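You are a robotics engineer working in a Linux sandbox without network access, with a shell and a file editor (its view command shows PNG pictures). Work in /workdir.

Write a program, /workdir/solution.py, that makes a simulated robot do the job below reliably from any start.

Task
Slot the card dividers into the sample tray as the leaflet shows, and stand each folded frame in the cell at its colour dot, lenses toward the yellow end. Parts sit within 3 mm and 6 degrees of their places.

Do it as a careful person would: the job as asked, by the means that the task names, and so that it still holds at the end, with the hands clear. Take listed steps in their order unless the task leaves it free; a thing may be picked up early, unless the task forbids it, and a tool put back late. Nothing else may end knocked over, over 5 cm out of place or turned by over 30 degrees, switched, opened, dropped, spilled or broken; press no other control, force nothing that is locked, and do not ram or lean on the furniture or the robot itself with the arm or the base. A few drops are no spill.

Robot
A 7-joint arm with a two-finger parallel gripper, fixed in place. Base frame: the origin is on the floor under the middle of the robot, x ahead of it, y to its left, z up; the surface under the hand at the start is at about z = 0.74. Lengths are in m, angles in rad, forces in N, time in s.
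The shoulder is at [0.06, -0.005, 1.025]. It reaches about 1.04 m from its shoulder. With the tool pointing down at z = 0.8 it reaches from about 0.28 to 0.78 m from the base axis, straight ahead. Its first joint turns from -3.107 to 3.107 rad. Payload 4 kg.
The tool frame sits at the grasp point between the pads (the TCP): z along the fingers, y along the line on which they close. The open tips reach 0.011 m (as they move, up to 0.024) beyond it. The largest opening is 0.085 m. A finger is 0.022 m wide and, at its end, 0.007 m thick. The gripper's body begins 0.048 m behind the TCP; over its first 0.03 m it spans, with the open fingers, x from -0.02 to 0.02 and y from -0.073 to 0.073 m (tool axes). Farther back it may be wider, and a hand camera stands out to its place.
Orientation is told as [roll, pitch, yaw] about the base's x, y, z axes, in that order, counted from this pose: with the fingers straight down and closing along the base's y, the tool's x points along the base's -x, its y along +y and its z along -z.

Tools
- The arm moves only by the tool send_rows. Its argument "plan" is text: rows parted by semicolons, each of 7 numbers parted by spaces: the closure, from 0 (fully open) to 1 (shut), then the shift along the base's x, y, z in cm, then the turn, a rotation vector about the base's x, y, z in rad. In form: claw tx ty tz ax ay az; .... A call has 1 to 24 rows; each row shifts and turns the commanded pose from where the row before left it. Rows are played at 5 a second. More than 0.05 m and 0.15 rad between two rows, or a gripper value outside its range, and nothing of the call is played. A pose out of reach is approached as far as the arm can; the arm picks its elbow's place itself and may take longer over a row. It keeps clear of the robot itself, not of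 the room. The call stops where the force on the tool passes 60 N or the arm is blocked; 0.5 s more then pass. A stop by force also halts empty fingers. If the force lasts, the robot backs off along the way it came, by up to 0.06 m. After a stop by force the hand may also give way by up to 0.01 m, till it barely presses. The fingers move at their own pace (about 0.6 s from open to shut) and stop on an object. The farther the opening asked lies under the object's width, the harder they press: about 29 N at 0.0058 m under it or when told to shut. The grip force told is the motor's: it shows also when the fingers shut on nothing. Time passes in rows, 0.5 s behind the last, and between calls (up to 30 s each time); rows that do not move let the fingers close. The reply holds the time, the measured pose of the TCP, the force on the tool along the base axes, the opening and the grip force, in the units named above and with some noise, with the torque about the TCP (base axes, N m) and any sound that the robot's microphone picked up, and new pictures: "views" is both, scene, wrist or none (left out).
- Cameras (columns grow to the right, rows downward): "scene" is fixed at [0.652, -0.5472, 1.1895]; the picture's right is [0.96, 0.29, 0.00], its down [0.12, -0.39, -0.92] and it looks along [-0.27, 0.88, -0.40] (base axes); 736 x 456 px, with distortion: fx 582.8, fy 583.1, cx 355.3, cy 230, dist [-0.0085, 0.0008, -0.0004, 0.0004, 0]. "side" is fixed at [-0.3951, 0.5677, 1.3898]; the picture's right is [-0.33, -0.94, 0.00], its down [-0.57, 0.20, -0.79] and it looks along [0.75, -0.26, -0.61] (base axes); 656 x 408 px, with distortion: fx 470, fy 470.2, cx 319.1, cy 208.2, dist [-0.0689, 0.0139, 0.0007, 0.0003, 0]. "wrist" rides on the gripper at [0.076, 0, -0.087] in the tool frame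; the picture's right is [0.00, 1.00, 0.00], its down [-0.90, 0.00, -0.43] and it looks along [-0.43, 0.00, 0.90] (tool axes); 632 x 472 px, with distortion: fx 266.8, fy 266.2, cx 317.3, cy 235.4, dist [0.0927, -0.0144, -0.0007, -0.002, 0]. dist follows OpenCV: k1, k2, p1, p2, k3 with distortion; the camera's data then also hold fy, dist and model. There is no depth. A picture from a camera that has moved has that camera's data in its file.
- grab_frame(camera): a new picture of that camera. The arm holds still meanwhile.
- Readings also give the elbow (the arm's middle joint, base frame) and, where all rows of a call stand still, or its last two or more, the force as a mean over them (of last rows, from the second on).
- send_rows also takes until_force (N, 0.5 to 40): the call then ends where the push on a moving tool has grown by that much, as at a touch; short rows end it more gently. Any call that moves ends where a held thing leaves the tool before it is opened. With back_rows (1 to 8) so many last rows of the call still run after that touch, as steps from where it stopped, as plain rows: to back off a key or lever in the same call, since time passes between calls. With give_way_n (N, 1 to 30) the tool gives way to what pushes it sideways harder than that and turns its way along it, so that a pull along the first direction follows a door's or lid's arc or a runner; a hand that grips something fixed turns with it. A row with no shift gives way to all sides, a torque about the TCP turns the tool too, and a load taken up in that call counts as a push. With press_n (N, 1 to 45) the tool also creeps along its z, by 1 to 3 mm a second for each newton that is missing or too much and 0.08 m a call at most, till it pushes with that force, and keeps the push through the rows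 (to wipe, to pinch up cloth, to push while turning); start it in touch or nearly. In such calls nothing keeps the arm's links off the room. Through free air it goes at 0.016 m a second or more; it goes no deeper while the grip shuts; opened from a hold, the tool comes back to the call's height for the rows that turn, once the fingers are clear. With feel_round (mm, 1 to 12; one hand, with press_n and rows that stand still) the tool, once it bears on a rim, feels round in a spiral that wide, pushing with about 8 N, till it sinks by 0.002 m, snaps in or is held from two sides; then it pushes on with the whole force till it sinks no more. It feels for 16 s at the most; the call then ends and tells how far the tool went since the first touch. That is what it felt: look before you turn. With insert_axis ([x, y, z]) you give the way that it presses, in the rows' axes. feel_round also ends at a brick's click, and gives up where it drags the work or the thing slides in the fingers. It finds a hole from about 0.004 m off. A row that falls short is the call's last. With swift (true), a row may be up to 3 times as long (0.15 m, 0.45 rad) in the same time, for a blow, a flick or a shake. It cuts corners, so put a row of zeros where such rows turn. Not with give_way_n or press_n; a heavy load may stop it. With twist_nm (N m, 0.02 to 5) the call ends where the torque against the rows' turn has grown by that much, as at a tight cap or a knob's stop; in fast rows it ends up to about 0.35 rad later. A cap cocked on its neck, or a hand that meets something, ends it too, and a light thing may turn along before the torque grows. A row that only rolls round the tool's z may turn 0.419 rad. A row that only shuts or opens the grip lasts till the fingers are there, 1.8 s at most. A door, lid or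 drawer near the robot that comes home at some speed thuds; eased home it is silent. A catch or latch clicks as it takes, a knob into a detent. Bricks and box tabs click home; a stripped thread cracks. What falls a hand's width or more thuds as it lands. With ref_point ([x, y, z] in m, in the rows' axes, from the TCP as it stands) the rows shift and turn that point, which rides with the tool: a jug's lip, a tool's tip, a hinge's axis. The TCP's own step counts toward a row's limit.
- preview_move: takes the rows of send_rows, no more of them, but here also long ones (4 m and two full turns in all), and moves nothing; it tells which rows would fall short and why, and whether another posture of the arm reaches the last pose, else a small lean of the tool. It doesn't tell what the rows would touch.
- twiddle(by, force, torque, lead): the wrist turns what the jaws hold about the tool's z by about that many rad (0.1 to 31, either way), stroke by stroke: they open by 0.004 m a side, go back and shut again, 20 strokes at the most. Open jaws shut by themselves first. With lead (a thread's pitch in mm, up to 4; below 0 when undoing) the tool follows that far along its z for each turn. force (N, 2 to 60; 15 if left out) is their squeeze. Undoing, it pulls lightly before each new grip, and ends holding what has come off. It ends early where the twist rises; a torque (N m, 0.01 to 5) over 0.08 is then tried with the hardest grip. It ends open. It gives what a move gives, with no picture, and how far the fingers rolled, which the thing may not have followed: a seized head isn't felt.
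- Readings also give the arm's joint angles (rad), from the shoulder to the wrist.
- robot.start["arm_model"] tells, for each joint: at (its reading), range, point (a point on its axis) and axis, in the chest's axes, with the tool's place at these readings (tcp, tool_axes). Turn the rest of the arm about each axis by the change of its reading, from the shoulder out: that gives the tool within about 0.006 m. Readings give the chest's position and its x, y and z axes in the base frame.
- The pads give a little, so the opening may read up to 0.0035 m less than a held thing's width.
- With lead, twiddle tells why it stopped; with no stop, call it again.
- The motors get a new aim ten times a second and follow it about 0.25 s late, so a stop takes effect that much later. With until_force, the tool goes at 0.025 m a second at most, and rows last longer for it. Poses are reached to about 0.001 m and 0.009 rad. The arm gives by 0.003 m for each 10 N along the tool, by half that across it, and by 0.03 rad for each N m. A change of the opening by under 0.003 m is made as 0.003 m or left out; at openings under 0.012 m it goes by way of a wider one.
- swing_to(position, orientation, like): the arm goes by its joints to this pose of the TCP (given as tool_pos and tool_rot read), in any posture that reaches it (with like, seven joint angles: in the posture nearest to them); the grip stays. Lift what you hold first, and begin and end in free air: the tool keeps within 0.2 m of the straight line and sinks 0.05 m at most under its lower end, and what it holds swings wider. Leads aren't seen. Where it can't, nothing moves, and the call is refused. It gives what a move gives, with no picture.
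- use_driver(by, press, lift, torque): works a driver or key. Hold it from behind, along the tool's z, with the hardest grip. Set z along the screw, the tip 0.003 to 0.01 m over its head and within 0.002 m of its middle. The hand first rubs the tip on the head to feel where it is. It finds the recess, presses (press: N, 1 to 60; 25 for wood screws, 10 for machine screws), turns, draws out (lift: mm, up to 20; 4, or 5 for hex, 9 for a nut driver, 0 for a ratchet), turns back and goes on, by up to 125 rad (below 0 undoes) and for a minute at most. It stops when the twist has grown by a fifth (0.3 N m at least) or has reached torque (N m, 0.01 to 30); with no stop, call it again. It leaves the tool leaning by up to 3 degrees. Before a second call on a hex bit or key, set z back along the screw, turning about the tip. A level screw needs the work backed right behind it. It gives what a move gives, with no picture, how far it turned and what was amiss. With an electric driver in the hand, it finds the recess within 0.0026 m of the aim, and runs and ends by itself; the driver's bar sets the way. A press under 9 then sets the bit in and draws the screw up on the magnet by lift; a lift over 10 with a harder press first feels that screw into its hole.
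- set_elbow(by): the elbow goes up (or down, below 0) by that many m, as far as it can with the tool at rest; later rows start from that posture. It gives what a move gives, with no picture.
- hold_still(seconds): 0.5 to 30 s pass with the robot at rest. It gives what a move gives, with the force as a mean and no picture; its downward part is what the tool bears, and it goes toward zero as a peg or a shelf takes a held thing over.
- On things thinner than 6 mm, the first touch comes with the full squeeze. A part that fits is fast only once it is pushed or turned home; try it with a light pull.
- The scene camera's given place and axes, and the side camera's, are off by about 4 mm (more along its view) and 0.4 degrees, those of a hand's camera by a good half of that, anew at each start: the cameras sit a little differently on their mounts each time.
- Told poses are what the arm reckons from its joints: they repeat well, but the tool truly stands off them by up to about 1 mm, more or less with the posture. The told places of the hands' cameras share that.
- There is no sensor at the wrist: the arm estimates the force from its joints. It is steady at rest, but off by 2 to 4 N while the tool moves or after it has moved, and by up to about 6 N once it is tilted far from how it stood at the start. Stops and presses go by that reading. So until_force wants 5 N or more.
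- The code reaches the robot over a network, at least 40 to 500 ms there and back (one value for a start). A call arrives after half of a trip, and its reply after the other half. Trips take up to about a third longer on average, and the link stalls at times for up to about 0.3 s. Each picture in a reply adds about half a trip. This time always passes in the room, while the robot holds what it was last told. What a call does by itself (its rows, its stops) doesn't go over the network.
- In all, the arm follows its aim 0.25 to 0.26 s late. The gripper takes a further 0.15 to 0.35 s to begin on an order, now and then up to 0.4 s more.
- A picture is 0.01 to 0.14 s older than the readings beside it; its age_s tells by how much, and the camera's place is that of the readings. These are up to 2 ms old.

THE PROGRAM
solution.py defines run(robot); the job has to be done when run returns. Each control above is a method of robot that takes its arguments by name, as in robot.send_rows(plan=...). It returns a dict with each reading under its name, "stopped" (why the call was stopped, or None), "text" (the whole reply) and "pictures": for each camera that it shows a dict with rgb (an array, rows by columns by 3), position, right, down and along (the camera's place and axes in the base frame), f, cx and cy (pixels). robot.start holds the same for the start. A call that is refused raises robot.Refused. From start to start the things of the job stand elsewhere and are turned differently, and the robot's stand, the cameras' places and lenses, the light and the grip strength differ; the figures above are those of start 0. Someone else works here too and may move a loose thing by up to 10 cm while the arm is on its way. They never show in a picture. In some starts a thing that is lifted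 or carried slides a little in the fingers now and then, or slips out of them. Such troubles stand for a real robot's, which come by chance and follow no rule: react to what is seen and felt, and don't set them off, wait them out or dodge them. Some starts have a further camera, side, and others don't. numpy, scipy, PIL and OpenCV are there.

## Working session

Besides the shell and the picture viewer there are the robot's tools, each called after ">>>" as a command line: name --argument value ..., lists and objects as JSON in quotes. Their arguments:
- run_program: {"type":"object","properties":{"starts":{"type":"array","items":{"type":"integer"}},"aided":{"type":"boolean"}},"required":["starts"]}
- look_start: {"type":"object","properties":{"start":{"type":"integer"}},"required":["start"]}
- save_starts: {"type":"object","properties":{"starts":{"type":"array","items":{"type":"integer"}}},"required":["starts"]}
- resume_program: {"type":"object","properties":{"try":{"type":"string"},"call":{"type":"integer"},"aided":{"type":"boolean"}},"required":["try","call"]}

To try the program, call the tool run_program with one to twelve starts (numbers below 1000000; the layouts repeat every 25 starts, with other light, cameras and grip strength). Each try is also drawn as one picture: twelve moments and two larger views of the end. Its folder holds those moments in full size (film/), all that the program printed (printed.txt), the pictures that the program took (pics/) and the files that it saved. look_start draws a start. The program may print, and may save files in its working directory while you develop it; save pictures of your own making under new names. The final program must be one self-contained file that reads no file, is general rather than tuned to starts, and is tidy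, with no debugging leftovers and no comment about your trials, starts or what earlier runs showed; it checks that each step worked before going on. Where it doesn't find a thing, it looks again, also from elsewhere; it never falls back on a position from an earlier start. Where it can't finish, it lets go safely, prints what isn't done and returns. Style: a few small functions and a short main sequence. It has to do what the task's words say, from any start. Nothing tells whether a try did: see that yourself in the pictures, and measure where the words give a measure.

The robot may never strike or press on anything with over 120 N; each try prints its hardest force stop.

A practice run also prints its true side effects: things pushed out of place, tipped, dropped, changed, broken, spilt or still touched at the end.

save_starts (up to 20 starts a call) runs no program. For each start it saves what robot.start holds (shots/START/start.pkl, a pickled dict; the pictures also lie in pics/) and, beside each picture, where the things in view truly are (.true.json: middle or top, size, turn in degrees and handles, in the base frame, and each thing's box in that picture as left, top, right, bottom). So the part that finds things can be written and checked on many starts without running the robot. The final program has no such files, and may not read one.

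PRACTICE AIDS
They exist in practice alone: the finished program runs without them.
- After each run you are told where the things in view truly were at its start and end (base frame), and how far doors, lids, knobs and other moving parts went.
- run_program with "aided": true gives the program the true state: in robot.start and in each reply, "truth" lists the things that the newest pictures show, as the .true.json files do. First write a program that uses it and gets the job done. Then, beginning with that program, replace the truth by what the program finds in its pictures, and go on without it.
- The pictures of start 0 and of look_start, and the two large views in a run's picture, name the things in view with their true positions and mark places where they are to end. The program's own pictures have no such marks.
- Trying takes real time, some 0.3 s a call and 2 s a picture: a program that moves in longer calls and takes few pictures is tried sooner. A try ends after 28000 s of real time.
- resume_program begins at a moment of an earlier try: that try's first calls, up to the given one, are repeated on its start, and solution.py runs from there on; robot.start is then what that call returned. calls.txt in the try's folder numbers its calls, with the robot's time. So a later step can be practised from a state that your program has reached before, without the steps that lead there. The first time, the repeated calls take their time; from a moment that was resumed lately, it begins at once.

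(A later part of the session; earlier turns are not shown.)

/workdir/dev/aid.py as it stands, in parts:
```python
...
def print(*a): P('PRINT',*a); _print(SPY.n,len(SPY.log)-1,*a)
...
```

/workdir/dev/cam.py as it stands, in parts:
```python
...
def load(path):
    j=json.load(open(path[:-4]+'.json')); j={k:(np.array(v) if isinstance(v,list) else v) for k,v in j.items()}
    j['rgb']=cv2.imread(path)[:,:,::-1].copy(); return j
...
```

>>> run_program --starts '[1,2]' --aided true

```text
start 1: the program ran to its end; ended at 2408 s after 607 calls; force stops 0; side effects: none; picture: runs/024_start1/film.png
truly, at the start (base frame, m): sample tray middle [0.499, 0.384, 0.75], turned -58.0 degrees; long card divider middle [0.298, 0.269, 0.758], turned -39.0 degrees; long card divider middle [0.322, 0.299, 0.758], turned -39.0 degrees; short card divider middle [0.215, 0.669, 0.758], turned 79.0 degrees; short card divider middle [0.25, 0.662, 0.758], turned 79.0 degrees; short card divider middle [0.285, 0.655, 0.758], turned 79.0 degrees; short card divider middle [0.32, 0.648, 0.758], turned 79.0 degrees; short card divider middle [0.356, 0.64, 0.758], turned 79.0 degrees; sample frame middle [0.713, 0.211, 0.761], turned -137.0 degrees; sample frame middle [0.533, 0.103, 0.761], turned 53.0 degrees; sample frame middle [0.823, 0.147, 0.761], turned 117.0 degrees; sample frame middle [0.767, 0.07, 0.761], turned -29.0 degrees; sample frame middle [0.687, 0.271, 0.761], turned 34.0 degrees; sample frame middle [0.619, 0.075, 0.761], turned -130.0 degrees; long divider holder middle [0.31, 0.284, 0.746], turned -39.0 degrees; left temple middle [0.519, 0.109, 0.766], turned to 8.0 degrees (shut 8.0, open 90.0)
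truly, at the end (base frame, m): sample tray middle [0.499, 0.384, 0.75], turned -58.0 degrees; long card divider middle [0.276, 0.243, 0.741], turned -40.0 degrees; long card divider middle [0.322, 0.298, 0.758], turned -39.0 degrees; short card divider middle [0.215, 0.669, 0.758], turned 79.0 degrees; short card divider middle [0.25, 0.662, 0.758], turned 79.0 degrees; short card divider middle [0.285, 0.655, 0.758], turned 79.0 degrees; short card divider middle [0.32, 0.648, 0.758], turned 79.0 degrees; short card divider middle [0.356, 0.64, 0.758], turned 79.0 degrees; sample frame middle [0.713, 0.211, 0.761], turned -137.0 degrees; sample frame middle [0.533, 0.103, 0.761], turned 53.0 degrees; sample frame middle [0.823, 0.147, 0.761], turned 117.0 degrees; sample frame middle [0.767, 0.07, 0.761], turned -29.0 degrees; sample frame middle [0.687, 0.271, 0.761], turned 34.0 degrees; sample frame middle [0.619, 0.075, 0.761], turned -130.0 degrees; left temple middle [0.676, 0.281, 0.766], turned to 8.0 degrees (shut 8.0, open 90.0); right temple middle [0.687, 0.277, 0.766], turned to 0.0 degrees (shut 0.0, open 90.0)
truly, parts that move: left temple turns from 8 (shut) to 90 (open) degrees: 8 at the start, 8 to 8 on the way, 8 at the end; right temple turns from 0 (shut) to 90 (open) degrees: 0 at the start, 0 to 0 on the way, 0 at the end; right temple turns from 0 (shut) to 90 (open) degrees: 0 at the start, 0 to 0 on the way, 0 at the end; right temple turns from 0 (shut) to 90 (open) degrees: 0 at the start, 0 to 0 on the way, 0 at the end
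   2   91    0 -162]  [ 0.59 -0.81  0.47] yaw -0.3 tilt 91/90
403 96 DRAG (5, [-4, -264, 1, 0, 0, -161])
417 99 FOUND 0.97 961 [  -1 -270    2   91    0 -162]  [ 1.06 -1.35  0.38] yaw -0.3 tilt 91/90
417 99 DRAG (5, [-3, -263, 1, 0, 0, -161])
431 102 FOUND 0.97 964 [  -1 -270    2   91    0 -162]  [ 0.89 -1.22  0.29] yaw -0.3 tilt 91/90
431 102 STAND_UP ([-9, -249, 0, 0, 0, 19], 13)
445 105 FOUND 0.97 1008 [  -1 -270    2   91    0 -162]  [ 0.79 -0.78  0.39] yaw -0.3 tilt 91/90
445 105 STAND_UP ([-9, -249, 0, 0, 0, 19], 13)
457 108 FOUND 0.98 1013 [  -1 -271    2   91    0 -162]  [ 0.99 -0.94  0.51] yaw -0.3 tilt 91/90
457 108 DRAG (5, [-3, -263, 1, 0, 0, -161])
470 111 FOUND 0.97 961 [  -1 -270    2   91    0 -162]  [ 0.7  -1.32  0.3 ] yaw -0.3 tilt 91/90
470 111 STAND_UP ([-9, -249, 0, 0, 0, 19], 13)
485 114 FOUND 0.97 991 [  -1 -270    2   91    0 -162]  [ 1.17 -1.09  0.42] yaw -0.3 tilt 91/90
485 114 DRAG (5, [-3, -263, 1, 0, 0, -161])
491 114 TROUBLE recover the fallen card could not be picked up
501 118 FOUND 0.98 967 [  -1 -271    2   91    0 -162]  [ 0.84 -1.1   0.26] yaw -0.3 tilt 91/90
501 118 STAND_UP ([-8, -249, 0, 0, 0, 19], 13)
515 121 FOUND 0.98 1045 [  -1 -271    2   92    0 -162]  [ 0.79 -0.58  0.25] yaw -0.3 tilt 92/90
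515 121 STAND_UP ([-8, -249, 0, 0, 0, 19], 13)
529 124 FOUND 0.98 1023 [  -1 -270    2   92    0 -162]  [ 1.   -0.75  0.23] yaw -0.3 tilt 92/90
529 124 STAND_UP ([-8, -249, 0, 0, 0, 19], 13)
543 127 FOUND 0.97 1009 [  -1 -271    2   91    0 -162]  [ 0.84 -0.91  0.28] yaw -0.3 tilt 91/90
543 127 STAND_UP ([-8, -249, 0, 0, 0, 19], 13)
556 130 FOUND 0.98 1025 [  -1 -271    2   91    0 -162]  [ 0.75 -1.15  0.47] yaw -0.3 tilt 91/90
556 130 DRAG (5, [-3, -264, 1, 0, 0, -161])
568 133 FOUND 0.98 965 [  -1 -271    3   91    0 -162]  [ 1.24 -1.5   0.46] yaw -0.3 tilt 91/90
568 133 DRAG (5, [-3, -263, 1, 0, 0, -161])
582 136 FOUND 0.97 963 [  -1 -270    2   91    0 -162]  [ 1.15 -0.83  0.32] yaw -0.3 tilt 91/90
582 136 STAND_UP ([-8, -249, 0, 0, 0, 19], 13)
596 139 FOUND 0.97 1012 [  -1 -270    2   91    0 -162]  [ 0.98 -1.23  0.23] yaw -0.3 tilt 91/90
596 139 STAND_UP ([-8, -249, 0, 0, 0, 19], 13)
604 139 TROUBLE recover the fallen card could not be picked up
607 140 UNDONE long divider 1 the fallen card could not be picked up
TILTED long card divider [0.276, 0.243, 0.741] -40.0 90 [0.74, 0.742]
again ['long divider 1', 'long divider 1', 'long divider 1', 'long divider 1', 'long divider 1'] dots True pics 141 calls 607 time 2407.5

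start 2: the program ran to its end; ended at 1517 s after 710 calls; force stops 0; side effects: none; picture: runs/024_start2/film.png
truly, at the start (base frame, m): sample tray middle [0.563, 0.392, 0.75], turned -43.0 degrees; long card divider middle [0.399, 0.269, 0.758], turned -50.0 degrees; long card divider middle [0.428, 0.293, 0.758], turned -50.0 degrees; short card divider middle [0.288, 0.642, 0.758], turned 41.0 degrees; short card divider middle [0.312, 0.615, 0.758], turned 41.0 degrees; short card divider middle [0.336, 0.588, 0.758], turned 41.0 degrees; short card divider middle [0.36, 0.561, 0.758], turned 41.0 degrees; short card divider middle [0.383, 0.534, 0.758], turned 41.0 degrees; sample frame middle [0.792, 0.233, 0.761], turned -151.0 degrees; sample frame middle [0.622, 0.151, 0.761], turned -135.0 degrees; sample frame middle [0.876, 0.084, 0.761], turned 61.0 degrees; sample frame middle [0.73, 0.019, 0.761], turned 171.0 degrees; sample frame middle [0.747, 0.289, 0.761], turned 62.0 degrees; sample frame middle [0.66, 0.089, 0.761], turned -129.0 degrees; right temple middle [0.623, 0.145, 0.766], turned to 0.0 degrees (shut 0.0, open 90.0); left temple middle [0.635, 0.143, 0.766], turned to 8.0 degrees (shut 8.0, open 90.0)
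truly, at the end (base frame, m): sample tray middle [0.563, 0.392, 0.75], turned -43.0 degrees; long card divider middle [0.621, 0.448, 0.758], turned -43.0 degrees; long card divider middle [0.428, 0.293, 0.758], turned -50.0 degrees; short card divider middle [0.288, 0.642, 0.758], turned 41.0 degrees; short card divider middle [0.312, 0.615, 0.758], turned 41.0 degrees; short card divider middle [0.336, 0.588, 0.758], turned 41.0 degrees; short card divider middle [0.36, 0.561, 0.758], turned 41.0 degrees; short card divider middle [0.367, 0.534, 0.754], turned 42.0 degrees; sample frame middle [0.792, 0.233, 0.761], turned -151.0 degrees; sample frame middle [0.622, 0.151, 0.761], turned -135.0 degrees; sample frame middle [0.876, 0.084, 0.761], turned 61.0 degrees; sample frame middle [0.73, 0.019, 0.761], turned 171.0 degrees; sample frame middle [0.747, 0.289, 0.761], turned 62.0 degrees; sample frame middle [0.66, 0.089, 0.761], turned -129.0 degrees; long divider holder middle [0.413, 0.28, 0.746], turned -50.0 degrees; short divider holder middle [0.336, 0.588, 0.746], turned -49.0 degrees
truly, parts that move: right temple turns from 0 (shut) to 90 (open) degrees: 0 at the start, 0 to 0 on the way, 0 at the end; left temple turns from 8 (shut) to 90 (open) degrees: 8 at the start, 8 to 8 on the way, 8 at the end
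    0  -95]  [ 0.46 -0.67  0.33] yaw -0.4 tilt 90/90
486 110 DRAG (7, [-246, -55, 14, 0, 0, -95])
501 113 FOUND 0.96 772 [-244  -35   15   90    0  -95]  [ 0.5  -0.78  0.28] yaw -0.4 tilt 90/90
501 113 DRAG (7, [-246, -55, 14, 0, 0, -95])
515 116 FOUND 0.97 776 [-244  -35   15   90    0  -95]  [ 0.43 -0.8   0.28] yaw -0.4 tilt 90/90
515 116 DRAG (7, [-246, -55, 14, 0, 0, -95])
530 119 FOUND 0.96 766 [-244  -35   15   90    0  -95]  [ 0.41 -0.75  0.33] yaw -0.4 tilt 90/90
530 119 DRAG (7, [-246, -55, 14, 0, 0, -95])
545 122 FOUND 0.96 772 [-244  -35   15   90    0  -95]  [ 0.47 -1.01  0.18] yaw -0.4 tilt 90/90
545 122 DRAG (7, [-246, -55, 14, 0, 0, -95])
560 125 FOUND 0.98 784 [-244  -35   15   90    0  -95]  [ 0.48 -0.81  0.37] yaw -0.4 tilt 90/90
560 125 DRAG (7, [-246, -55, 14, 0, 0, -95])
575 128 FOUND 0.98 790 [-244  -35   15   90    0  -95]  [ 0.48 -1.29  0.23] yaw -0.4 tilt 90/90
575 128 DRAG (7, [-246, -55, 14, 0, 0, -95])
584 128 TROUBLE recover the fallen card could not be picked up
594 132 FOUND 0.98 787 [-244  -35   15   90    0  -95]  [ 0.33 -0.75  0.51] yaw -0.4 tilt 90/90
594 132 DRAG (7, [-246, -55, 14, 0, 0, -95])
608 135 FOUND 0.97 780 [-244  -35   15   90    0  -95]  [ 0.49 -0.91  0.26] yaw -0.4 tilt 90/90
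608 135 DRAG (7, [-246, -55, 14, 0, 0, -95])
623 138 FOUND 0.98 792 [-244  -35   15   90    0  -95]  [ 0.33 -1.09  0.3 ] yaw -0.4 tilt 90/90
623 138 DRAG (6, [-246, -55, 14, 0, 0, -95])
638 141 FOUND 0.95 762 [-244  -35   15   90    0  -95]  [ 0.39 -0.75  0.33] yaw -0.4 tilt 90/90
638 141 DRAG (6, [-246, -55, 14, 0, 0, -95])
653 144 FOUND 0.98 784 [-244  -35   15   90    0  -95]  [ 0.29 -0.76  0.29] yaw -0.5 tilt 90/90
653 144 DRAG (7, [-246, -55, 14, 0, 0, -95])
668 147 FOUND 0.97 781 [-244  -35   15   90    0  -95]  [ 0.3  -0.53  0.34] yaw -0.5 tilt 90/90
668 147 DRAG (7, [-246, -55, 14, 0, 0, -95])
682 150 FOUND 0.97 779 [-244  -35   15   90    0  -95]  [ 0.37 -0.8   0.29] yaw -0.4 tilt 90/90
682 150 DRAG (7, [-246, -55, 14, 0, 0, -95])
697 153 FOUND 0.96 767 [-244  -35   15   90    0  -95]  [ 0.18 -0.75  0.4 ] yaw -0.4 tilt 90/90
697 153 DRAG (7, [-246, -55, 14, 0, 0, -95])
706 153 TROUBLE recover the fallen card could not be picked up
710 154 UNDONE short divider 1 the fallen card could not be picked up
TILTED short card divider [0.367, 0.534, 0.754] 42.0 90 [0.753, 0.755]
again ['long divider 1', 'short divider 1', 'short divider 1', 'short divider 1', 'short divider 1', 'short divider 1'] dots True pics 155 calls 710 time 1517.3
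```

```bash
cd /workdir/runs; head -40 024_start2/printed.txt | cut -c1-200; echo; grep -v " tray \| lcard \| lhold " 024_start2/log.txt | sed -n 1,60p | cut -c1-220; echo; grep -n "long divider 2" -A14 024_start2/log.txt | head -30 | cut -c1-200
```

```text
39 14 TROUBLE insert DROP long divider 1
48 18 FOUND 0.96 508 [ -41 -208   18   -4    0  173]  [0.47 1.21 0.29] yaw -0.6 tilt 4/0
48 18 TAKE x 0 roll 0 open 13 cost -1.20[ 0.67  0.43  0.78 -1.53  0.01 -0.08]
76 23 HOME long divider 1 True
85 25 TROUBLE insert DROP long divider 2
97 28 TROUBLE insert DROP short divider 1
106 32 FOUND 0.98 480 [-244  -35   15   90    0  -95]  [-0.66 -1.32  0.6 ] yaw -0.5 tilt 90/90
106 32 DRAG (7, [-246, -55, 14, 0, 0, -95])
118 35 FOUND 0.97 774 [-244  -34   15   91    0  -95]  [-0.37 -0.71  0.35] yaw -0.5 tilt 91/90
118 35 DRAG (7, [-246, -54, 14, 0, 0, -95])
133 38 FOUND 0.97 781 [-244  -35   15   90    0  -95]  [-0.42 -0.97  0.39] yaw -0.5 tilt 90/90
133 38 DRAG (7, [-246, -54, 14, 0, 0, -95])
148 41 FOUND 0.95 765 [-244  -34   15   90    0  -95]  [-0.26 -0.87  0.49] yaw -0.4 tilt 90/90
148 41 DRAG (7, [-246, -54, 14, 0, 0, -95])
163 44 FOUND 0.97 777 [-244  -35   15   90    0  -95]  [-0.4  -0.53  0.44] yaw -0.5 tilt 90/90
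163 44 DRAG (7, [-246, -54, 14, 0, 0, -95])
178 47 FOUND 0.98 785 [-244  -35   15   90    0  -95]  [ 0.3  -0.95 -0.33] yaw -0.5 tilt 90/90
178 47 DRAG (6, [-246, -54, 14, 0, 0, -95])
193 50 FOUND 0.98 785 [-244  -35   15   90    0  -95]  [ 0.18 -1.01 -0.4 ] yaw -0.5 tilt 90/90
193 50 DRAG (7, [-246, -55, 14, 0, 0, -95])
208 53 FOUND 0.95 763 [-244  -35   15   90    0  -95]  [ 0.17 -0.91 -0.3 ] yaw -0.4 tilt 90/90
208 53 DRAG (7, [-246, -55, 14, 0, 0, -95])
217 53 TROUBLE recover the fallen card could not be picked up
227 57 FOUND 0.98 784 [-244  -34   15   90    0  -95]  [ 0.31 -0.93 -0.29] yaw -0.4 tilt 90/90
227 57 DRAG (7, [-246, -54, 14, 0, 0, -95])
241 60 FOUND 0.96 772 [-244  -34   15   90    0  -95]  [ 0.3  -0.69 -0.27] yaw -0.4 tilt 90/90
241 60 DRAG (7, [-246, -54, 14, 0, 0, -95])
255 63 FOUND 0.94 754 [-244  -34   15   90    0  -95]  [ 0.19 -1.08 -0.32] yaw -0.4 tilt 90/90
255 63 DRAG (7, [-246, -54, 14, 0, 0, -95])
270 66 FOUND 0.95 763 [-244  -35   15   90    0  -95]  [-0.03 -1.1  -0.23] yaw -0.4 tilt 90/90
270 66 DRAG (7, [-246, -55, 14, 0, 0, -95])
285 69 FOUND 0.97 778 [-244  -35   15   90    0  -95]  [ 0.03 -1.09 -0.44] yaw -0.4 tilt 90/90
285 69 DRAG (7, [-246, -54, 14, 0, 0, -95])
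300 72 FOUND 0.94 758 [-244  -35   15   90    0  -95]  [-0.03 -1.05 -0.32] yaw -0.4 tilt 90/90
300 72 DRAG (6, [-246, -55, 14, 0, 0, -95])
314 75 FOUND 0.95 760 [-244  -35   15   90    0  -95]  [-0.04 -0.75 -0.33] yaw -0.4 tilt 90/90
314 75 DRAG (7, [-246, -55, 14, 0, 0, -95])
328 78 FOUND 0.92 740 [-244  -35   15   90    0  -95]  [-0.16 -0.52 -0.35] yaw -0.4 tilt 90/90
328 78 DRAG (7, [-246, -55, 14, 0, 0, -95])
337 78 TROUBLE recover the fallen card could not be picked up

21 8 SPOT {'tray': [568, 396, 740, 0, 0, -42], 'long holder': [412, 281, 740, 0, 0, 130], 'short holder': [332, 589, 740, 0, 0, -138], 'tin': [213, 495, 740, 0, 0, 29], 'brown': [876, 87, 740, 0, 0, 61], 'black': [789, 2
27 11 SPOT {'tray': [570, 394, 740, 0, 0, -42], 'long holder': [414, 281, 740, 0, 0, 130], 'short holder': [335, 588, 740, 0, 0, -138], 'tin': [216, 495, 740, 0, 0, 29], 'brown': [876, 85, 740, 0, 0, 61], 'black': [791, 
29 12 MOVE long divider 1
37 14 take/pinch/grip/open_to z 41.5 F [0.9, -1.0, 1.3] w 2.4 None 
39 14 PRINT TROUBLE insert DROP long divider 1
42 15 HOME long divider 1 False
42 15 MOVE long divider 1
48 18 PRINT FOUND 0.96 508 [ -41 -208   18   -4    0  173]  [0.47 1.21 0.29] yaw -0.6 tilt 4/0
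48 18 PRINT TAKE x 0 roll 0 open 13 cost -1.20[ 0.67  0.43  0.78 -1.53  0.01 -0.08]
53 19 recover/take/touch/feel z 48.1 F [0.1, 0.9, 1.0] w 12.7 None 
54 19 recover/take/touch z 44.0 F [0.5, 1.5, 0.3] w 12.7 None 
55 19 recover/take/grip/open_to z 44.8 F [-1.2, 0.4, 0.4] w 2.9 None 
60 20 recover/regrip/feel z 53.9 F [-0.9, -0.2, 1.6] w 2.4 stopped in row 9: the force on the tool changed by as much as was asked; the commanded pose now lies on the ro 
61 20 recover/regrip/open_to z 53.9 F [-0.3, 0.0, 1.4] w 12.7 None 
64 20 recover/regrip/pinch/grip/open_to z 50.4 F [-0.4, 1.6, 0.0] w 2.4 None 
72 22 insert/insert/feel z 49.0 F [-2.1, -0.1, 3.5] w 2.4 None 
76 23 PRINT HOME long divider 1 True
76 23 MOVE long divider 2
83 25 take/pinch/grip/open_to z 38.6 F [-0.8, 0.7, -0.3] w 2.4 None 
85 25 PRINT TROUBLE insert DROP long divider 2
88 26 HOME long divider 2 True
88 26 MOVE short divider 1
91 27 take/visit shold 1.00 1.00 85 d [-0.24  0.56  0.52  0.   -0.01  0.1 ] true 0.0 -0.0 -0.5 yaw -0.5 tilt 0
91 27 take/visit shold 1.00 1.00 85 d [-0.24  0.56  0.51  0.01 -0.01  0.1 ] true 0.0 -0.0 -0.5 yaw -0.5 tilt 0
93 28 take scard 0.84 0.60 149 d [ 0.06 -0.01  0.1  -0.   -0.01 -0.13] true [ 0.55 -0.43 -0.1 ] yaw -0.4 tilt 0/0
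95 28 take/pinch/grip/open_to z 39.7 F [0.2, 0.6, 1.1] w 2.4 None 
97 28 PRINT TROUBLE insert DROP short divider 1
100 29 is_home/is_home scard 0.05 1.00 8 d [-1.22 -0.7  -3.74  0.96 -0.27 -0.01] true [  35.42 -144.34    1.98] yaw -5.2 tilt 1/90
100 29 is_home/is_home scard 0.02 0.22 6 d [ 0.07 -0.69 -3.43  0.75 -1.38 -0.02] true [  34.22 -144.55  -10.05] yaw -5.2 tilt 7/90
100 29 is_home/is_home scard 0.03 0.25 7 d [ 1.07 -0.67 -2.27  0.65 -0.35 -0.  ] true [  32.72 -144.53   -4.74] yaw -5.2 tilt 5/90
100 29 is_home/is_home scard 0.03 0.20 8 d [ 0.13 -0.81 -2.61  0.48 -0.13 -0.  ] true [  33.97 -144.5   -15.25] yaw -5.2 tilt 0/90
100 29 HOME short divider 1 False
100 29 MOVE short divider 1
106 32 recover/find scard 0.98 0.98 480 d [ 16.81 -96.98  14.39  90.25  -0.22  -3.45] true [-0.66 -1.32  0.6 ] yaw -0.5 tilt 90/90
106 32 PRINT FOUND 0.98 480 [-244  -35   15   90    0  -95]  [-0.66 -1.32  0.6 ] yaw -0.5 tilt 90/90
106 32 PRINT DRAG (7, [-246, -55, 14, 0, 0, -95])
107 32 recover/shift/drag/open_to z 170.5 F [-0.4, 0.8, 2.1] w 30.0 None 
108 32 recover/shift/drag/travel z 64.4 F [-0.3, 0.5, 0.8] w 30.0 None 
109 32 recover/shift/drag/trim z 64.6 F [-0.3, 0.6, 0.8] w 30.0 None 
110 32 recover/shift/drag/feel z 39.0 F [-0.7, -1.0, 2.2] w 30.0 stopped in row 8: the force on the tool changed by as much as was asked; the commanded pose now lies on the ro 
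111 32 recover/shift/drag z 38.9 F [3.8, 2.9, 3.8] w 30.4 None 
112 32 recover/shift/drag/lift z 64.1 F [-0.6, -0.1, -1.2] w 30.0 None 
118 35 recover/find scard 0.97 0.99 774 d [-20.27  13.74  13.84  90.53   0.09  -0.04] true [-0.37 -0.71  0.35] yaw -0.5 tilt 91/90
118 35 PRINT FOUND 0.97 774 [-244  -34   15   91    0  -95]  [-0.37 -0.71  0.35] yaw -0.5 tilt 91/90
118 35 PRINT DRAG (7, [-246, -54, 14, 0, 0, -95])
119 35 recover/shift/drag/open_to z 165.8 F [0.8, 0.5, -0.4] w 30.0 None 
120 35 recover/shift/drag/travel z 165.1 F [0.5, 0.7, -0.5] w 30.0 None 
121 35 recover/shift/drag/travel z 59.0 F [0.3, 0.6, -1.1] w 30.0 None 
122 35 recover/shift/drag/trim z 59.5 F [0.3, 0.7, -1.1] w 30.0 None 
123 35 recover/shift/drag/trim z 61.5 F [-0.4, -0.3, -1.8] w 30.0 None 
124 35 recover/shift/drag/trim z 63.6 F [-0.5, 0.3, -0.5] w 30.0 None 
125 35 recover/shift/drag/feel z 38.9 F [0.5, 0.4, 1.0] w 30.0 stopped in row 8: the force on the tool changed by as much as was asked; the commanded pose now lies on the ro 
126 35 recover/shift/drag z 38.7 F [3.9, 3.6, 4.2] w 30.7 None 
127 35 recover/shift/drag/lift z 62.9 F [-0.2, 1.3, -0.5] w 30.0 None 
133 38 recover/find scard 0.97 0.99 781 d [-19.94  14.04  14.02  90.21   0.03  -0.03] true [-0.42 -0.97  0.39] yaw -0.5 tilt 90/90
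133 38 PRINT FOUND 0.97 781 [-244  -35   15   90    0  -95]  [-0.42 -0.97  0.39] yaw -0.5 tilt 90/90
133 38 PRINT DRAG (7, [-246, -54, 14, 0, 0, -95])
134 38 recover/shift/drag/open_to z 165.1 F [-1.1, 0.3, -0.4] w 30.0 None 
135 38 recover/shift/drag/travel z 164.5 F [0.1, -2.4, -1.2] w 30.0 None 
136 38 recover/shift/drag/travel z 58.0 F [-0.1, 0.1, -0.9] w 30.0 None 

48:76 23 MOVE long divider 2
49-79 24 take/visit lhold 1.00 1.00 128 d [-1.15  0.43  0.32  0.01  0.03 -0.03] true -0.1 -0.4 -0.3 yaw -0.6 tilt 0
50-79 24 take/visit lhold 1.00 1.00 128 d [-1.15  0.43  0.32  0.01  0.03 -0.03] true -0.1 -0.4 -0.3 yaw -0.6 tilt 0
51-81 25 take lcard 0.99 1.00 202 d [-0.09  0.31  0.07 -0.    0.01 -0.01] true [ 0.02 -0.16 -0.07] yaw -0.6 tilt 0/0
52-83 25 take/pinch/grip/open_to z 38.6 F [-0.8, 0.7, -0.3] w 2.4 None 
53:85 25 PRINT TROUBLE insert DROP long divider 2
54-88 26 is_home/is_home/visit tray 0.98 0.96 550 d [-0.57  0.25  0.56 -0.08 -0.08 -0.01] true 0.2 -0.1 -0.6 yaw -0.3 tilt 0
55-88 26 is_home/is_home/visit tray 0.98 0.96 550 d [-0.57  0.25  0.56 -0.08 -0.08 -0.01] true 0.2 -0.1 -0.6 yaw -0.3 tilt 0
56-88 26 is_home/is_home lcard 0.50 1.00 151 d [-2.22  0.52 -8.89  0.1   0.59  0.2 ] true [38.23 95.73  9.12] yaw -7.5 tilt 1/0
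57-88 26 is_home/is_home lcard 0.23 0.20 109 d [ 0.22  2.05 -4.18 -2.7   1.99 -0.1 ] true [35.5  93.77  0.51] yaw -7.2 tilt 3/0
58-88 26 is_home/is_home lcard 0.25 0.60 117 d [ 0.95  2.31 -4.5  -2.64 -1.93 -0.  ] true [34.99 93.4   1.98] yaw -7.3 tilt 3/0
59-88 26 is_home/is_home lcard 0.45 0.20 171 d [-0.19  1.08  6.8  11.64  0.27  0.13] true [ 36.36  91.69 -40.67] yaw -7.4 tilt 12/0
60:88 26 HOME long divider 2 True
61-88 26 MOVE short divider 1
62-91 27 take/visit shold 1.00 1.00 85 d [-0.24  0.56  0.52  0.   -0.01  0.1 ] true 0.0 -0.0 -0.5 yaw -0.5 tilt 0
63-91 27 take/visit shold 1.00 1.00 85 d [-0.24  0.56  0.51  0.01 -0.01  0.1 ] true 0.0 -0.0 -0.5 yaw -0.5 tilt 0
64-93 28 take scard 0.84 0.60 149 d [ 0.06 -0.01  0.1  -0.   -0.01 -0.13] true [ 0.55 -0.43 -0.1 ] yaw -0.4 tilt 0/0
65-95 28 take/pinch/grip/open_to z 39.7 F [0.2, 0.6, 1.1] w 2.4 None 
66-97 28 PRINT TROUBLE insert DROP short divider 1
67-100 29 is_home/is_home/visit tray 0.99 0.93 258 d [ 0.59 -0.35  0.73 -0.01 -0.02 -0.06] true -0.4 0.3 -0.7 yaw -0.2 tilt 0
68-100 29 is_home/is_home/visit tray 0.99 0.93 258 d [ 0.59 -0.35  0.73 -0.01 -0.02 -0.06] true -0.4 0.3 -0.7 yaw -0.2 tilt 0
69-100 29 is_home/is_home scard 0.05 1.00 8 d [-1.22 -0.7  -3.74  0.96 -0.27 -0.01] true [  35.42 -144.34    1.98] yaw -5.2 tilt 1/90
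70-100 29 is_home/is_home scard 0.02 0.22 6 d [ 0.07 -0.69 -3.43  0.75 -1.38 -0.02] true [  34.22 -144.55  -10.05] yaw -5.2 tilt 7/90
71-100 29 is_home/is_home scard 0.03 0.25 7 d [ 1.07 -0.67 -2.27  0.65 -0.35 -0.  ] true [  32.72 -144.53   -4.74] yaw -5.2 tilt 5/90
72-100 29 is_home/is_home scard 0.03 0.20 8 d [ 0.13 -0.81 -2.61  0.48 -0.13 -0.  ] true [  33.97 -144.5   -15.25] yaw -5.2 tilt 0/90
73-100 29 HOME short divider 1 False
74-100 29 MOVE short divider 1
```

```bash
cd /workdir/runs; head -24 024_start1/printed.txt | cut -c1-200; grep "stand_up\|drag" 024_start1/log.txt | sed -n 1,36p | cut -c1-220
```

```text
38 14 TROUBLE insert DROP long divider 1
47 18 FOUND 0.97 940 [   0 -273    2   92    0 -162]  [ 0.81 -0.73  0.73] yaw -0.2 tilt 92/90
47 18 DRAG (5, [-3, -263, 1, 0, 0, -161])
59 21 FOUND 0.97 963 [   0 -273    2   91    0 -162]  [ 0.58 -1.07  0.59] yaw -0.3 tilt 91/90
59 21 DRAG (5, [-3, -263, 1, 0, 0, -161])
73 24 FOUND 0.97 965 [   0 -273    2   91    0 -162]  [ 0.43 -0.98  0.55] yaw -0.3 tilt 91/90
73 24 DRAG (5, [-4, -263, 1, 0, 0, -161])
86 27 FOUND 0.97 964 [   0 -273    2   91    0 -162]  [ 0.36 -1.03  0.66] yaw -0.3 tilt 91/90
86 27 DRAG (5, [-4, -263, 1, 0, 0, -161])
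100 30 FOUND 0.97 964 [  -1 -273    2   91    0 -162]  [ 0.33 -0.99  0.52] yaw -0.3 tilt 91/90
100 30 DRAG (5, [-4, -263, 1, 0, 0, -161])
113 33 FOUND 0.97 961 [  -1 -272    2   91    0 -162]  [ 0.19 -0.76  0.3 ] yaw -0.3 tilt 91/90
113 33 DRAG (5, [-4, -263, 1, 0, 0, -161])
127 36 FOUND 0.97 960 [   0 -272    2   91    0 -162]  [ 0.7  -0.93  0.07] yaw -0.2 tilt 91/90
127 36 DRAG (5, [-3, -263, 1, 0, 0, -161])
141 39 FOUND 0.98 967 [  -1 -272    1   91    0 -162]  [ 0.54 -0.47 -0.04] yaw -0.1 tilt 91/90
141 39 DRAG (5, [-3, -263, 1, 0, 0, -161])
149 39 TROUBLE recover the fallen card could not be picked up
159 43 FOUND 0.97 964 [   0 -272    2   91    0 -162]  [ 1.29 -0.68  0.39] yaw -0.2 tilt 91/90
159 43 DRAG (5, [-3, -264, 1, 0, 0, -161])
173 46 FOUND 0.97 960 [  -1 -272    2   91    0 -162]  [ 0.63 -1.1   0.38] yaw -0.3 tilt 91/90
173 46 DRAG (5, [-4, -264, 1, 0, 0, -161])
186 49 FOUND 0.97 967 [   0 -272    2   91    0 -162]  [ 1.09 -0.88 -0.  ] yaw -0.1 tilt 91/90
186 49 DRAG (5, [-3, -264, 1, 0, 0, -161])
48 18 recover/shift/drag/open_to z 169.8 F [1.6, -0.4, -2.8] w 30.4 None 
49 18 recover/shift/drag/travel z 50.1 F [-0.3, 0.8, -1.2] w 30.4 None 
50 18 recover/shift/drag/trim z 50.5 F [-0.4, 0.7, -1.3] w 30.4 None 
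51 18 recover/shift/drag/feel z 25.6 F [0.3, 2.5, -0.7] w 30.4 stopped in row 8: the force on the tool changed by as much as was asked; the commanded pose now lies on the ro 
52 18 recover/shift/drag z 25.3 F [-4.5, -5.1, 10.2] w 30.8 None 
53 18 recover/shift/drag/lift z 52.5 F [-1.1, -0.3, -1.8] w 30.4 None 
60 21 recover/shift/drag/open_to z 166.6 F [0.0, -0.9, -2.0] w 30.4 None 
61 21 recover/shift/drag/travel z 47.2 F [-0.4, 0.6, -1.6] w 30.4 None 
62 21 recover/shift/drag/trim z 47.5 F [-0.3, 0.4, -2.0] w 30.4 None 
63 21 recover/shift/drag/trim z 49.6 F [0.3, 0.5, -2.7] w 30.4 None 
64 21 recover/shift/drag/trim z 50.6 F [1.2, -0.2, -2.5] w 30.4 None 
65 21 recover/shift/drag/feel z 25.5 F [0.2, -1.4, -1.6] w 30.4 stopped in row 8: the force on the tool changed by as much as was asked; the commanded pose now lies on the ro 
66 21 recover/shift/drag z 25.7 F [-1.7, -3.5, 9.0] w 27.0 None 
67 21 recover/shift/drag/lift z 51.8 F [-1.0, -0.3, -2.5] w 29.6 None 
74 24 recover/shift/drag/open_to z 165.7 F [1.6, 0.7, -1.2] w 29.6 None 
75 24 recover/shift/drag/travel z 46.6 F [1.1, -1.3, -1.4] w 29.6 None 
76 24 recover/shift/drag/trim z 46.9 F [1.2, -0.8, -1.4] w 29.6 None 
77 24 recover/shift/drag/trim z 49.7 F [1.8, -1.0, -1.6] w 29.6 None 
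78 24 recover/shift/drag/feel z 25.8 F [1.6, -1.1, 0.3] w 29.6 stopped in row 8: the force on the tool changed by as much as was asked; the commanded pose now lies on the ro 
79 24 recover/shift/drag z 25.5 F [-2.3, -5.5, 8.3] w 30.0 None 
80 24 recover/shift/drag/lift z 52.7 F [1.9, 0.7, -1.9] w 29.6 None 
87 27 recover/shift/drag/open_to z 166.8 F [-0.1, 1.1, -2.2] w 29.6 None 
88 27 recover/shift/drag/travel z 47.6 F [-0.2, 1.2, -1.4] w 29.6 None 
89 27 recover/shift/drag/trim z 48.2 F [-0.1, 1.4, -1.8] w 29.6 None 
90 27 recover/shift/drag/trim z 49.8 F [0.0, 2.2, -2.1] w 29.6 None 
91 27 recover/shift/drag/trim z 49.7 F [-0.3, 1.7, -2.1] w 29.6 None 
92 27 recover/shift/drag/feel z 25.6 F [1.3, 2.3, -0.6] w 29.6 stopped in row 8: the force on the tool changed by as much as was asked; the commanded pose now lies on the ro 
93 27 recover/shift/drag z 25.5 F [-3.2, -3.0, 7.7] w 30.0 None 
94 27 recover/shift/drag/lift z 51.9 F [1.4, 1.0, -2.0] w 29.6 None 
101 30 recover/shift/drag/open_to z 166.6 F [0.1, 0.7, -1.7] w 29.6 None 
102 30 recover/shift/drag/travel z 46.9 F [0.2, 1.0, -0.8] w 29.6 None 
103 30 recover/shift/drag/trim z 47.4 F [0.2, 0.9, -0.8] w 29.6 None 
104 30 recover/shift/drag/trim z 49.6 F [-0.2, 0.8, -1.7] w 29.6 None 
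105 30 recover/shift/drag/feel z 25.6 F [-0.8, -0.1, -1.2] w 29.6 stopped in row 8: the force on the tool changed by as much as was asked; the commanded pose now lies on the ro 
106 30 recover/shift/drag z 25.4 F [-5.1, -6.2, 9.8] w 30.0 None 
107 30 recover/shift/drag/lift z 51.9 F [0.8, 0.6, -1.6] w 29.6 None 
```

```bash
cd /workdir/runs; grep "stand_up" 024_start1/log.txt | sed -n 1,24p | cut -c1-120; python3 - <<'E'
import pickle,numpy as np
L=pickle.load(open('024_start1/log.pkl','rb'))
k=0
for n,tag,r in L['moves']:
    if 'stand_up' in tag and k<14: k+=1; print(n,tag,r['time_s'],np.round(np.array(r['tool_pos'])*1000,1),r['tool_rot'],r['contact_force'],r['grip_width'])
print([ (n,r['stopped']) for n,tag,r in L['moves'] if r['stopped']][0])
E
cat 02[01]*/log.txt | grep -B5 "HOME .* divider . True" | grep "card " | awk '{k=$1" "$4; if($5>m[k]){m[k]=$5; l[k]=$0}} END{for(k in m) print l[k]}' | sort -k5 -n | head -12 | cut -c1-150
```

```text
432 102 recover/shift/stand_up/open_to z 166.1 F [-1.1, -1.1, -2.4] w 29.6 None 
433 102 recover/shift/stand_up/travel z 59.6 F [1.1, -2.0, -3.2] w 29.6 None 
434 102 recover/shift/stand_up/trim z 59.8 F [1.1, -2.0, -3.1] w 29.6 None 
435 102 recover/shift/stand_up/trim z 62.6 F [1.1, -1.9, -3.5] w 29.6 None 
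436 102 recover/shift/stand_up/trim z 63.4 F [1.5, -1.4, -3.6] w 29.6 None 
437 102 recover/shift/stand_up/feel z 25.8 F [-0.3, -1.1, -1.6] w 29.6 stopped in row 12: the force on the tool changed 
438 102 recover/shift/stand_up z 51.6 F [0.1, 0.9, -3.0] w 29.6 None 
439 102 recover/shift/stand_up/lift z 82.5 F [0.7, 0.2, -2.5] w 29.6 None 
446 105 recover/shift/stand_up/open_to z 169.5 F [0.3, -0.9, -3.1] w 29.6 None 
447 105 recover/shift/stand_up/travel z 63.5 F [2.1, 0.0, -3.2] w 29.6 None 
448 105 recover/shift/stand_up/trim z 63.2 F [2.0, 0.0, -3.2] w 29.6 None 
449 105 recover/shift/stand_up/feel z 25.5 F [1.0, -0.6, -2.9] w 29.6 stopped in row 12: the force on the tool changed b
450 105 recover/shift/stand_up z 51.9 F [-0.5, -1.3, -2.4] w 29.6 None 
451 105 recover/shift/stand_up/lift z 82.4 F [0.8, -0.4, -4.1] w 29.6 None 
471 111 recover/shift/stand_up/open_to z 165.1 F [-0.2, -2.1, -3.3] w 29.6 None 
472 111 recover/shift/stand_up/travel z 59.4 F [-1.9, 0.0, -3.9] w 29.6 None 
473 111 recover/shift/stand_up/trim z 59.4 F [-2.1, -0.3, -4.2] w 29.6 None 
474 111 recover/shift/stand_up/trim z 62.1 F [-2.4, -0.3, -5.0] w 29.6 None 
475 111 recover/shift/stand_up/trim z 63.2 F [-1.8, -0.1, -4.7] w 29.6 None 
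476 111 recover/shift/stand_up/trim z 64.2 F [-1.8, -0.2, -3.7] w 29.6 None 
477 111 recover/shift/stand_up/feel z 25.8 F [0.2, -1.0, 1.3] w 29.6 stopped in row 12: the force on the tool changed by
478 111 recover/shift/stand_up z 51.7 F [0.4, -0.7, -1.6] w 29.6 None 
479 111 recover/shift/stand_up/lift z 81.9 F [0.6, -0.6, -2.8] w 29.6 None 
502 118 recover/shift/stand_up/open_to z 167.3 F [-0.4, -0.5, -4.4] w 29.6 None 
432 recover/shift/stand_up/open_to 1684.2 [284.2 251.6 906.1] [0.0, 0.014, 2.291] [-1.1, -1.1, -2.4] 0.0296
433 recover/shift/stand_up/travel 1688.8 [266.7 228.6 799.6] [0.004, 0.009, -2.258] [1.1, -2.0, -3.2] 0.0296
434 recover/shift/stand_up/trim 1689.6 [266.7 228.5 799.8] [0.004, 0.011, -2.258] [1.1, -2.0, -3.1] 0.0296
435 recover/shift/stand_up/trim 1690.5 [264.7 227.1 802.6] [0.002, 0.002, -2.259] [1.1, -1.9, -3.5] 0.0296
436 recover/shift/stand_up/trim 1691.4 [262.8 225.6 803.4] [0.002, 0.002, -2.259] [1.5, -1.4, -3.6] 0.0296
437 recover/shift/stand_up/feel 1694.4 [262.9 226.1 765.8] [0.0, 0.002, -2.259] [-0.3, -1.1, -1.6] 0.0296
438 recover/shift/stand_up 1699.3 [288.4 256.7 791.6] [0.002, 0.0, -2.259] [0.1, 0.9, -3.0] 0.0296
439 recover/shift/stand_up/lift 1700.4 [287.7 257.4 822.5] [0.002, 0.003, -2.259] [0.7, 0.2, -2.5] 0.0296
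446 recover/shift/stand_up/open_to 1744.1 [276.4 241.4 909.5] [-0.005, -0.004, 2.283] [0.3, -0.9, -3.1] 0.0296
447 recover/shift/stand_up/travel 1748.6 [262.8 225.6 803.5] [0.0, -0.003, -2.259] [2.1, 0.0, -3.2] 0.0296
448 recover/shift/stand_up/trim 1749.4 [262.5 225.5 803.2] [0.0, -0.002, -2.259] [2.0, 0.0, -3.2] 0.0296
449 recover/shift/stand_up/feel 1752.6 [263.4 225.8 765.5] [0.0, -0.002, -2.26] [1.0, -0.6, -2.9] 0.0296
450 recover/shift/stand_up 1757.4 [287.6 256.9 791.9] [0.0, -0.003, -2.259] [-0.5, -1.3, -2.4] 0.0296
451 recover/shift/stand_up/lift 1758.5 [288.  256.9 822.4] [0.0, 0.004, -2.258] [0.8, -0.4, -4.1] 0.0296
(51, "stopped in row 8: the force on the tool changed by as much as was asked; the commanded pose now lies on the row's line, as far along as the tool got")
191 54 is_home/is_home/inspect scard 0.43 1.00 82 d [-1.07 -0.08 -4.54  0.43  0.61 -0.02] true -0.4 16.7 15.4 yaw -0.7 tilt 93
169 49 is_home/is_home/inspect scard 0.44 1.00 85 d [-1.21  0.93 -4.35 -1.04  0.24 -0.01] true 0.1 16.5 18.6 yaw 0.4 tilt 93
215 59 is_home/is_home/inspect scard 0.45 1.00 83 d [-1.58 -0.68 -4.56  1.33 -0.59  0.04] true 1.1 18.0 12.1 yaw 0.3 tilt 93
77 22 is_home/is_home/inspect lcard 0.66 1.00 307 d [-0.1  -0.06  0.64  0.27  0.29  0.02] true 0.2 -0.2 -0.6 yaw -0.2 tilt 0
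76 22 is_home/is_home/inspect lcard 0.88 1.00 409 d [-0.32 -0.53  0.72  0.27 -0.02  0.03] true 0.6 -1.0 -0.7 yaw 0.4 tilt 0
55 17 is_home/is_home/inspect lcard 0.90 1.00 416 d [  0.56   0.66 -13.39   0.58   0.11  -0.04] true -0.9 0.2 -1.6 yaw -0.1 tilt 0
47 17 is_home/is_home/inspect lcard 0.91 1.00 419 d [ 0.03  0.55  1.88  0.49 -0.18 -0.09] true -0.3 0.2 -1.9 yaw -0.2 tilt 0
70 22 is_home/is_home/inspect lcard 0.91 1.00 424 d [ 0.31 -0.8   1.45  0.04 -0.02  0.01] true 0.0 0.3 -1.5 yaw -0.3 tilt 0
66 22 is_home/is_home/inspect lcard 0.92 1.00 427 d [ 0.3  -0.74  1.72  0.32 -0.01 -0.09] true -0.3 0.3 -1.7 yaw -0.2 tilt 0
69 22 is_home/is_home/inspect lcard 0.92 1.00 426 d [ 0.39 -0.64  0.94  0.12 -0.08 -0.06] true 0.1 0.7 -0.9 yaw -0.1 tilt 0
74 22 is_home/is_home/inspect lcard 0.92 1.00 428 d [ 0.22 -0.66  1.48  0.26 -0.04 -0.01] true -1.0 1.1 -1.5 yaw 0.1 tilt 0
78 22 is_home/is_home/inspect lcard 0.92 1.00 430 d [ 0.33 -0.86  1.62  0.25 -0.1  -0.03] true -1.2 -0.3 -1.6 yaw -0.3 tilt 0
```

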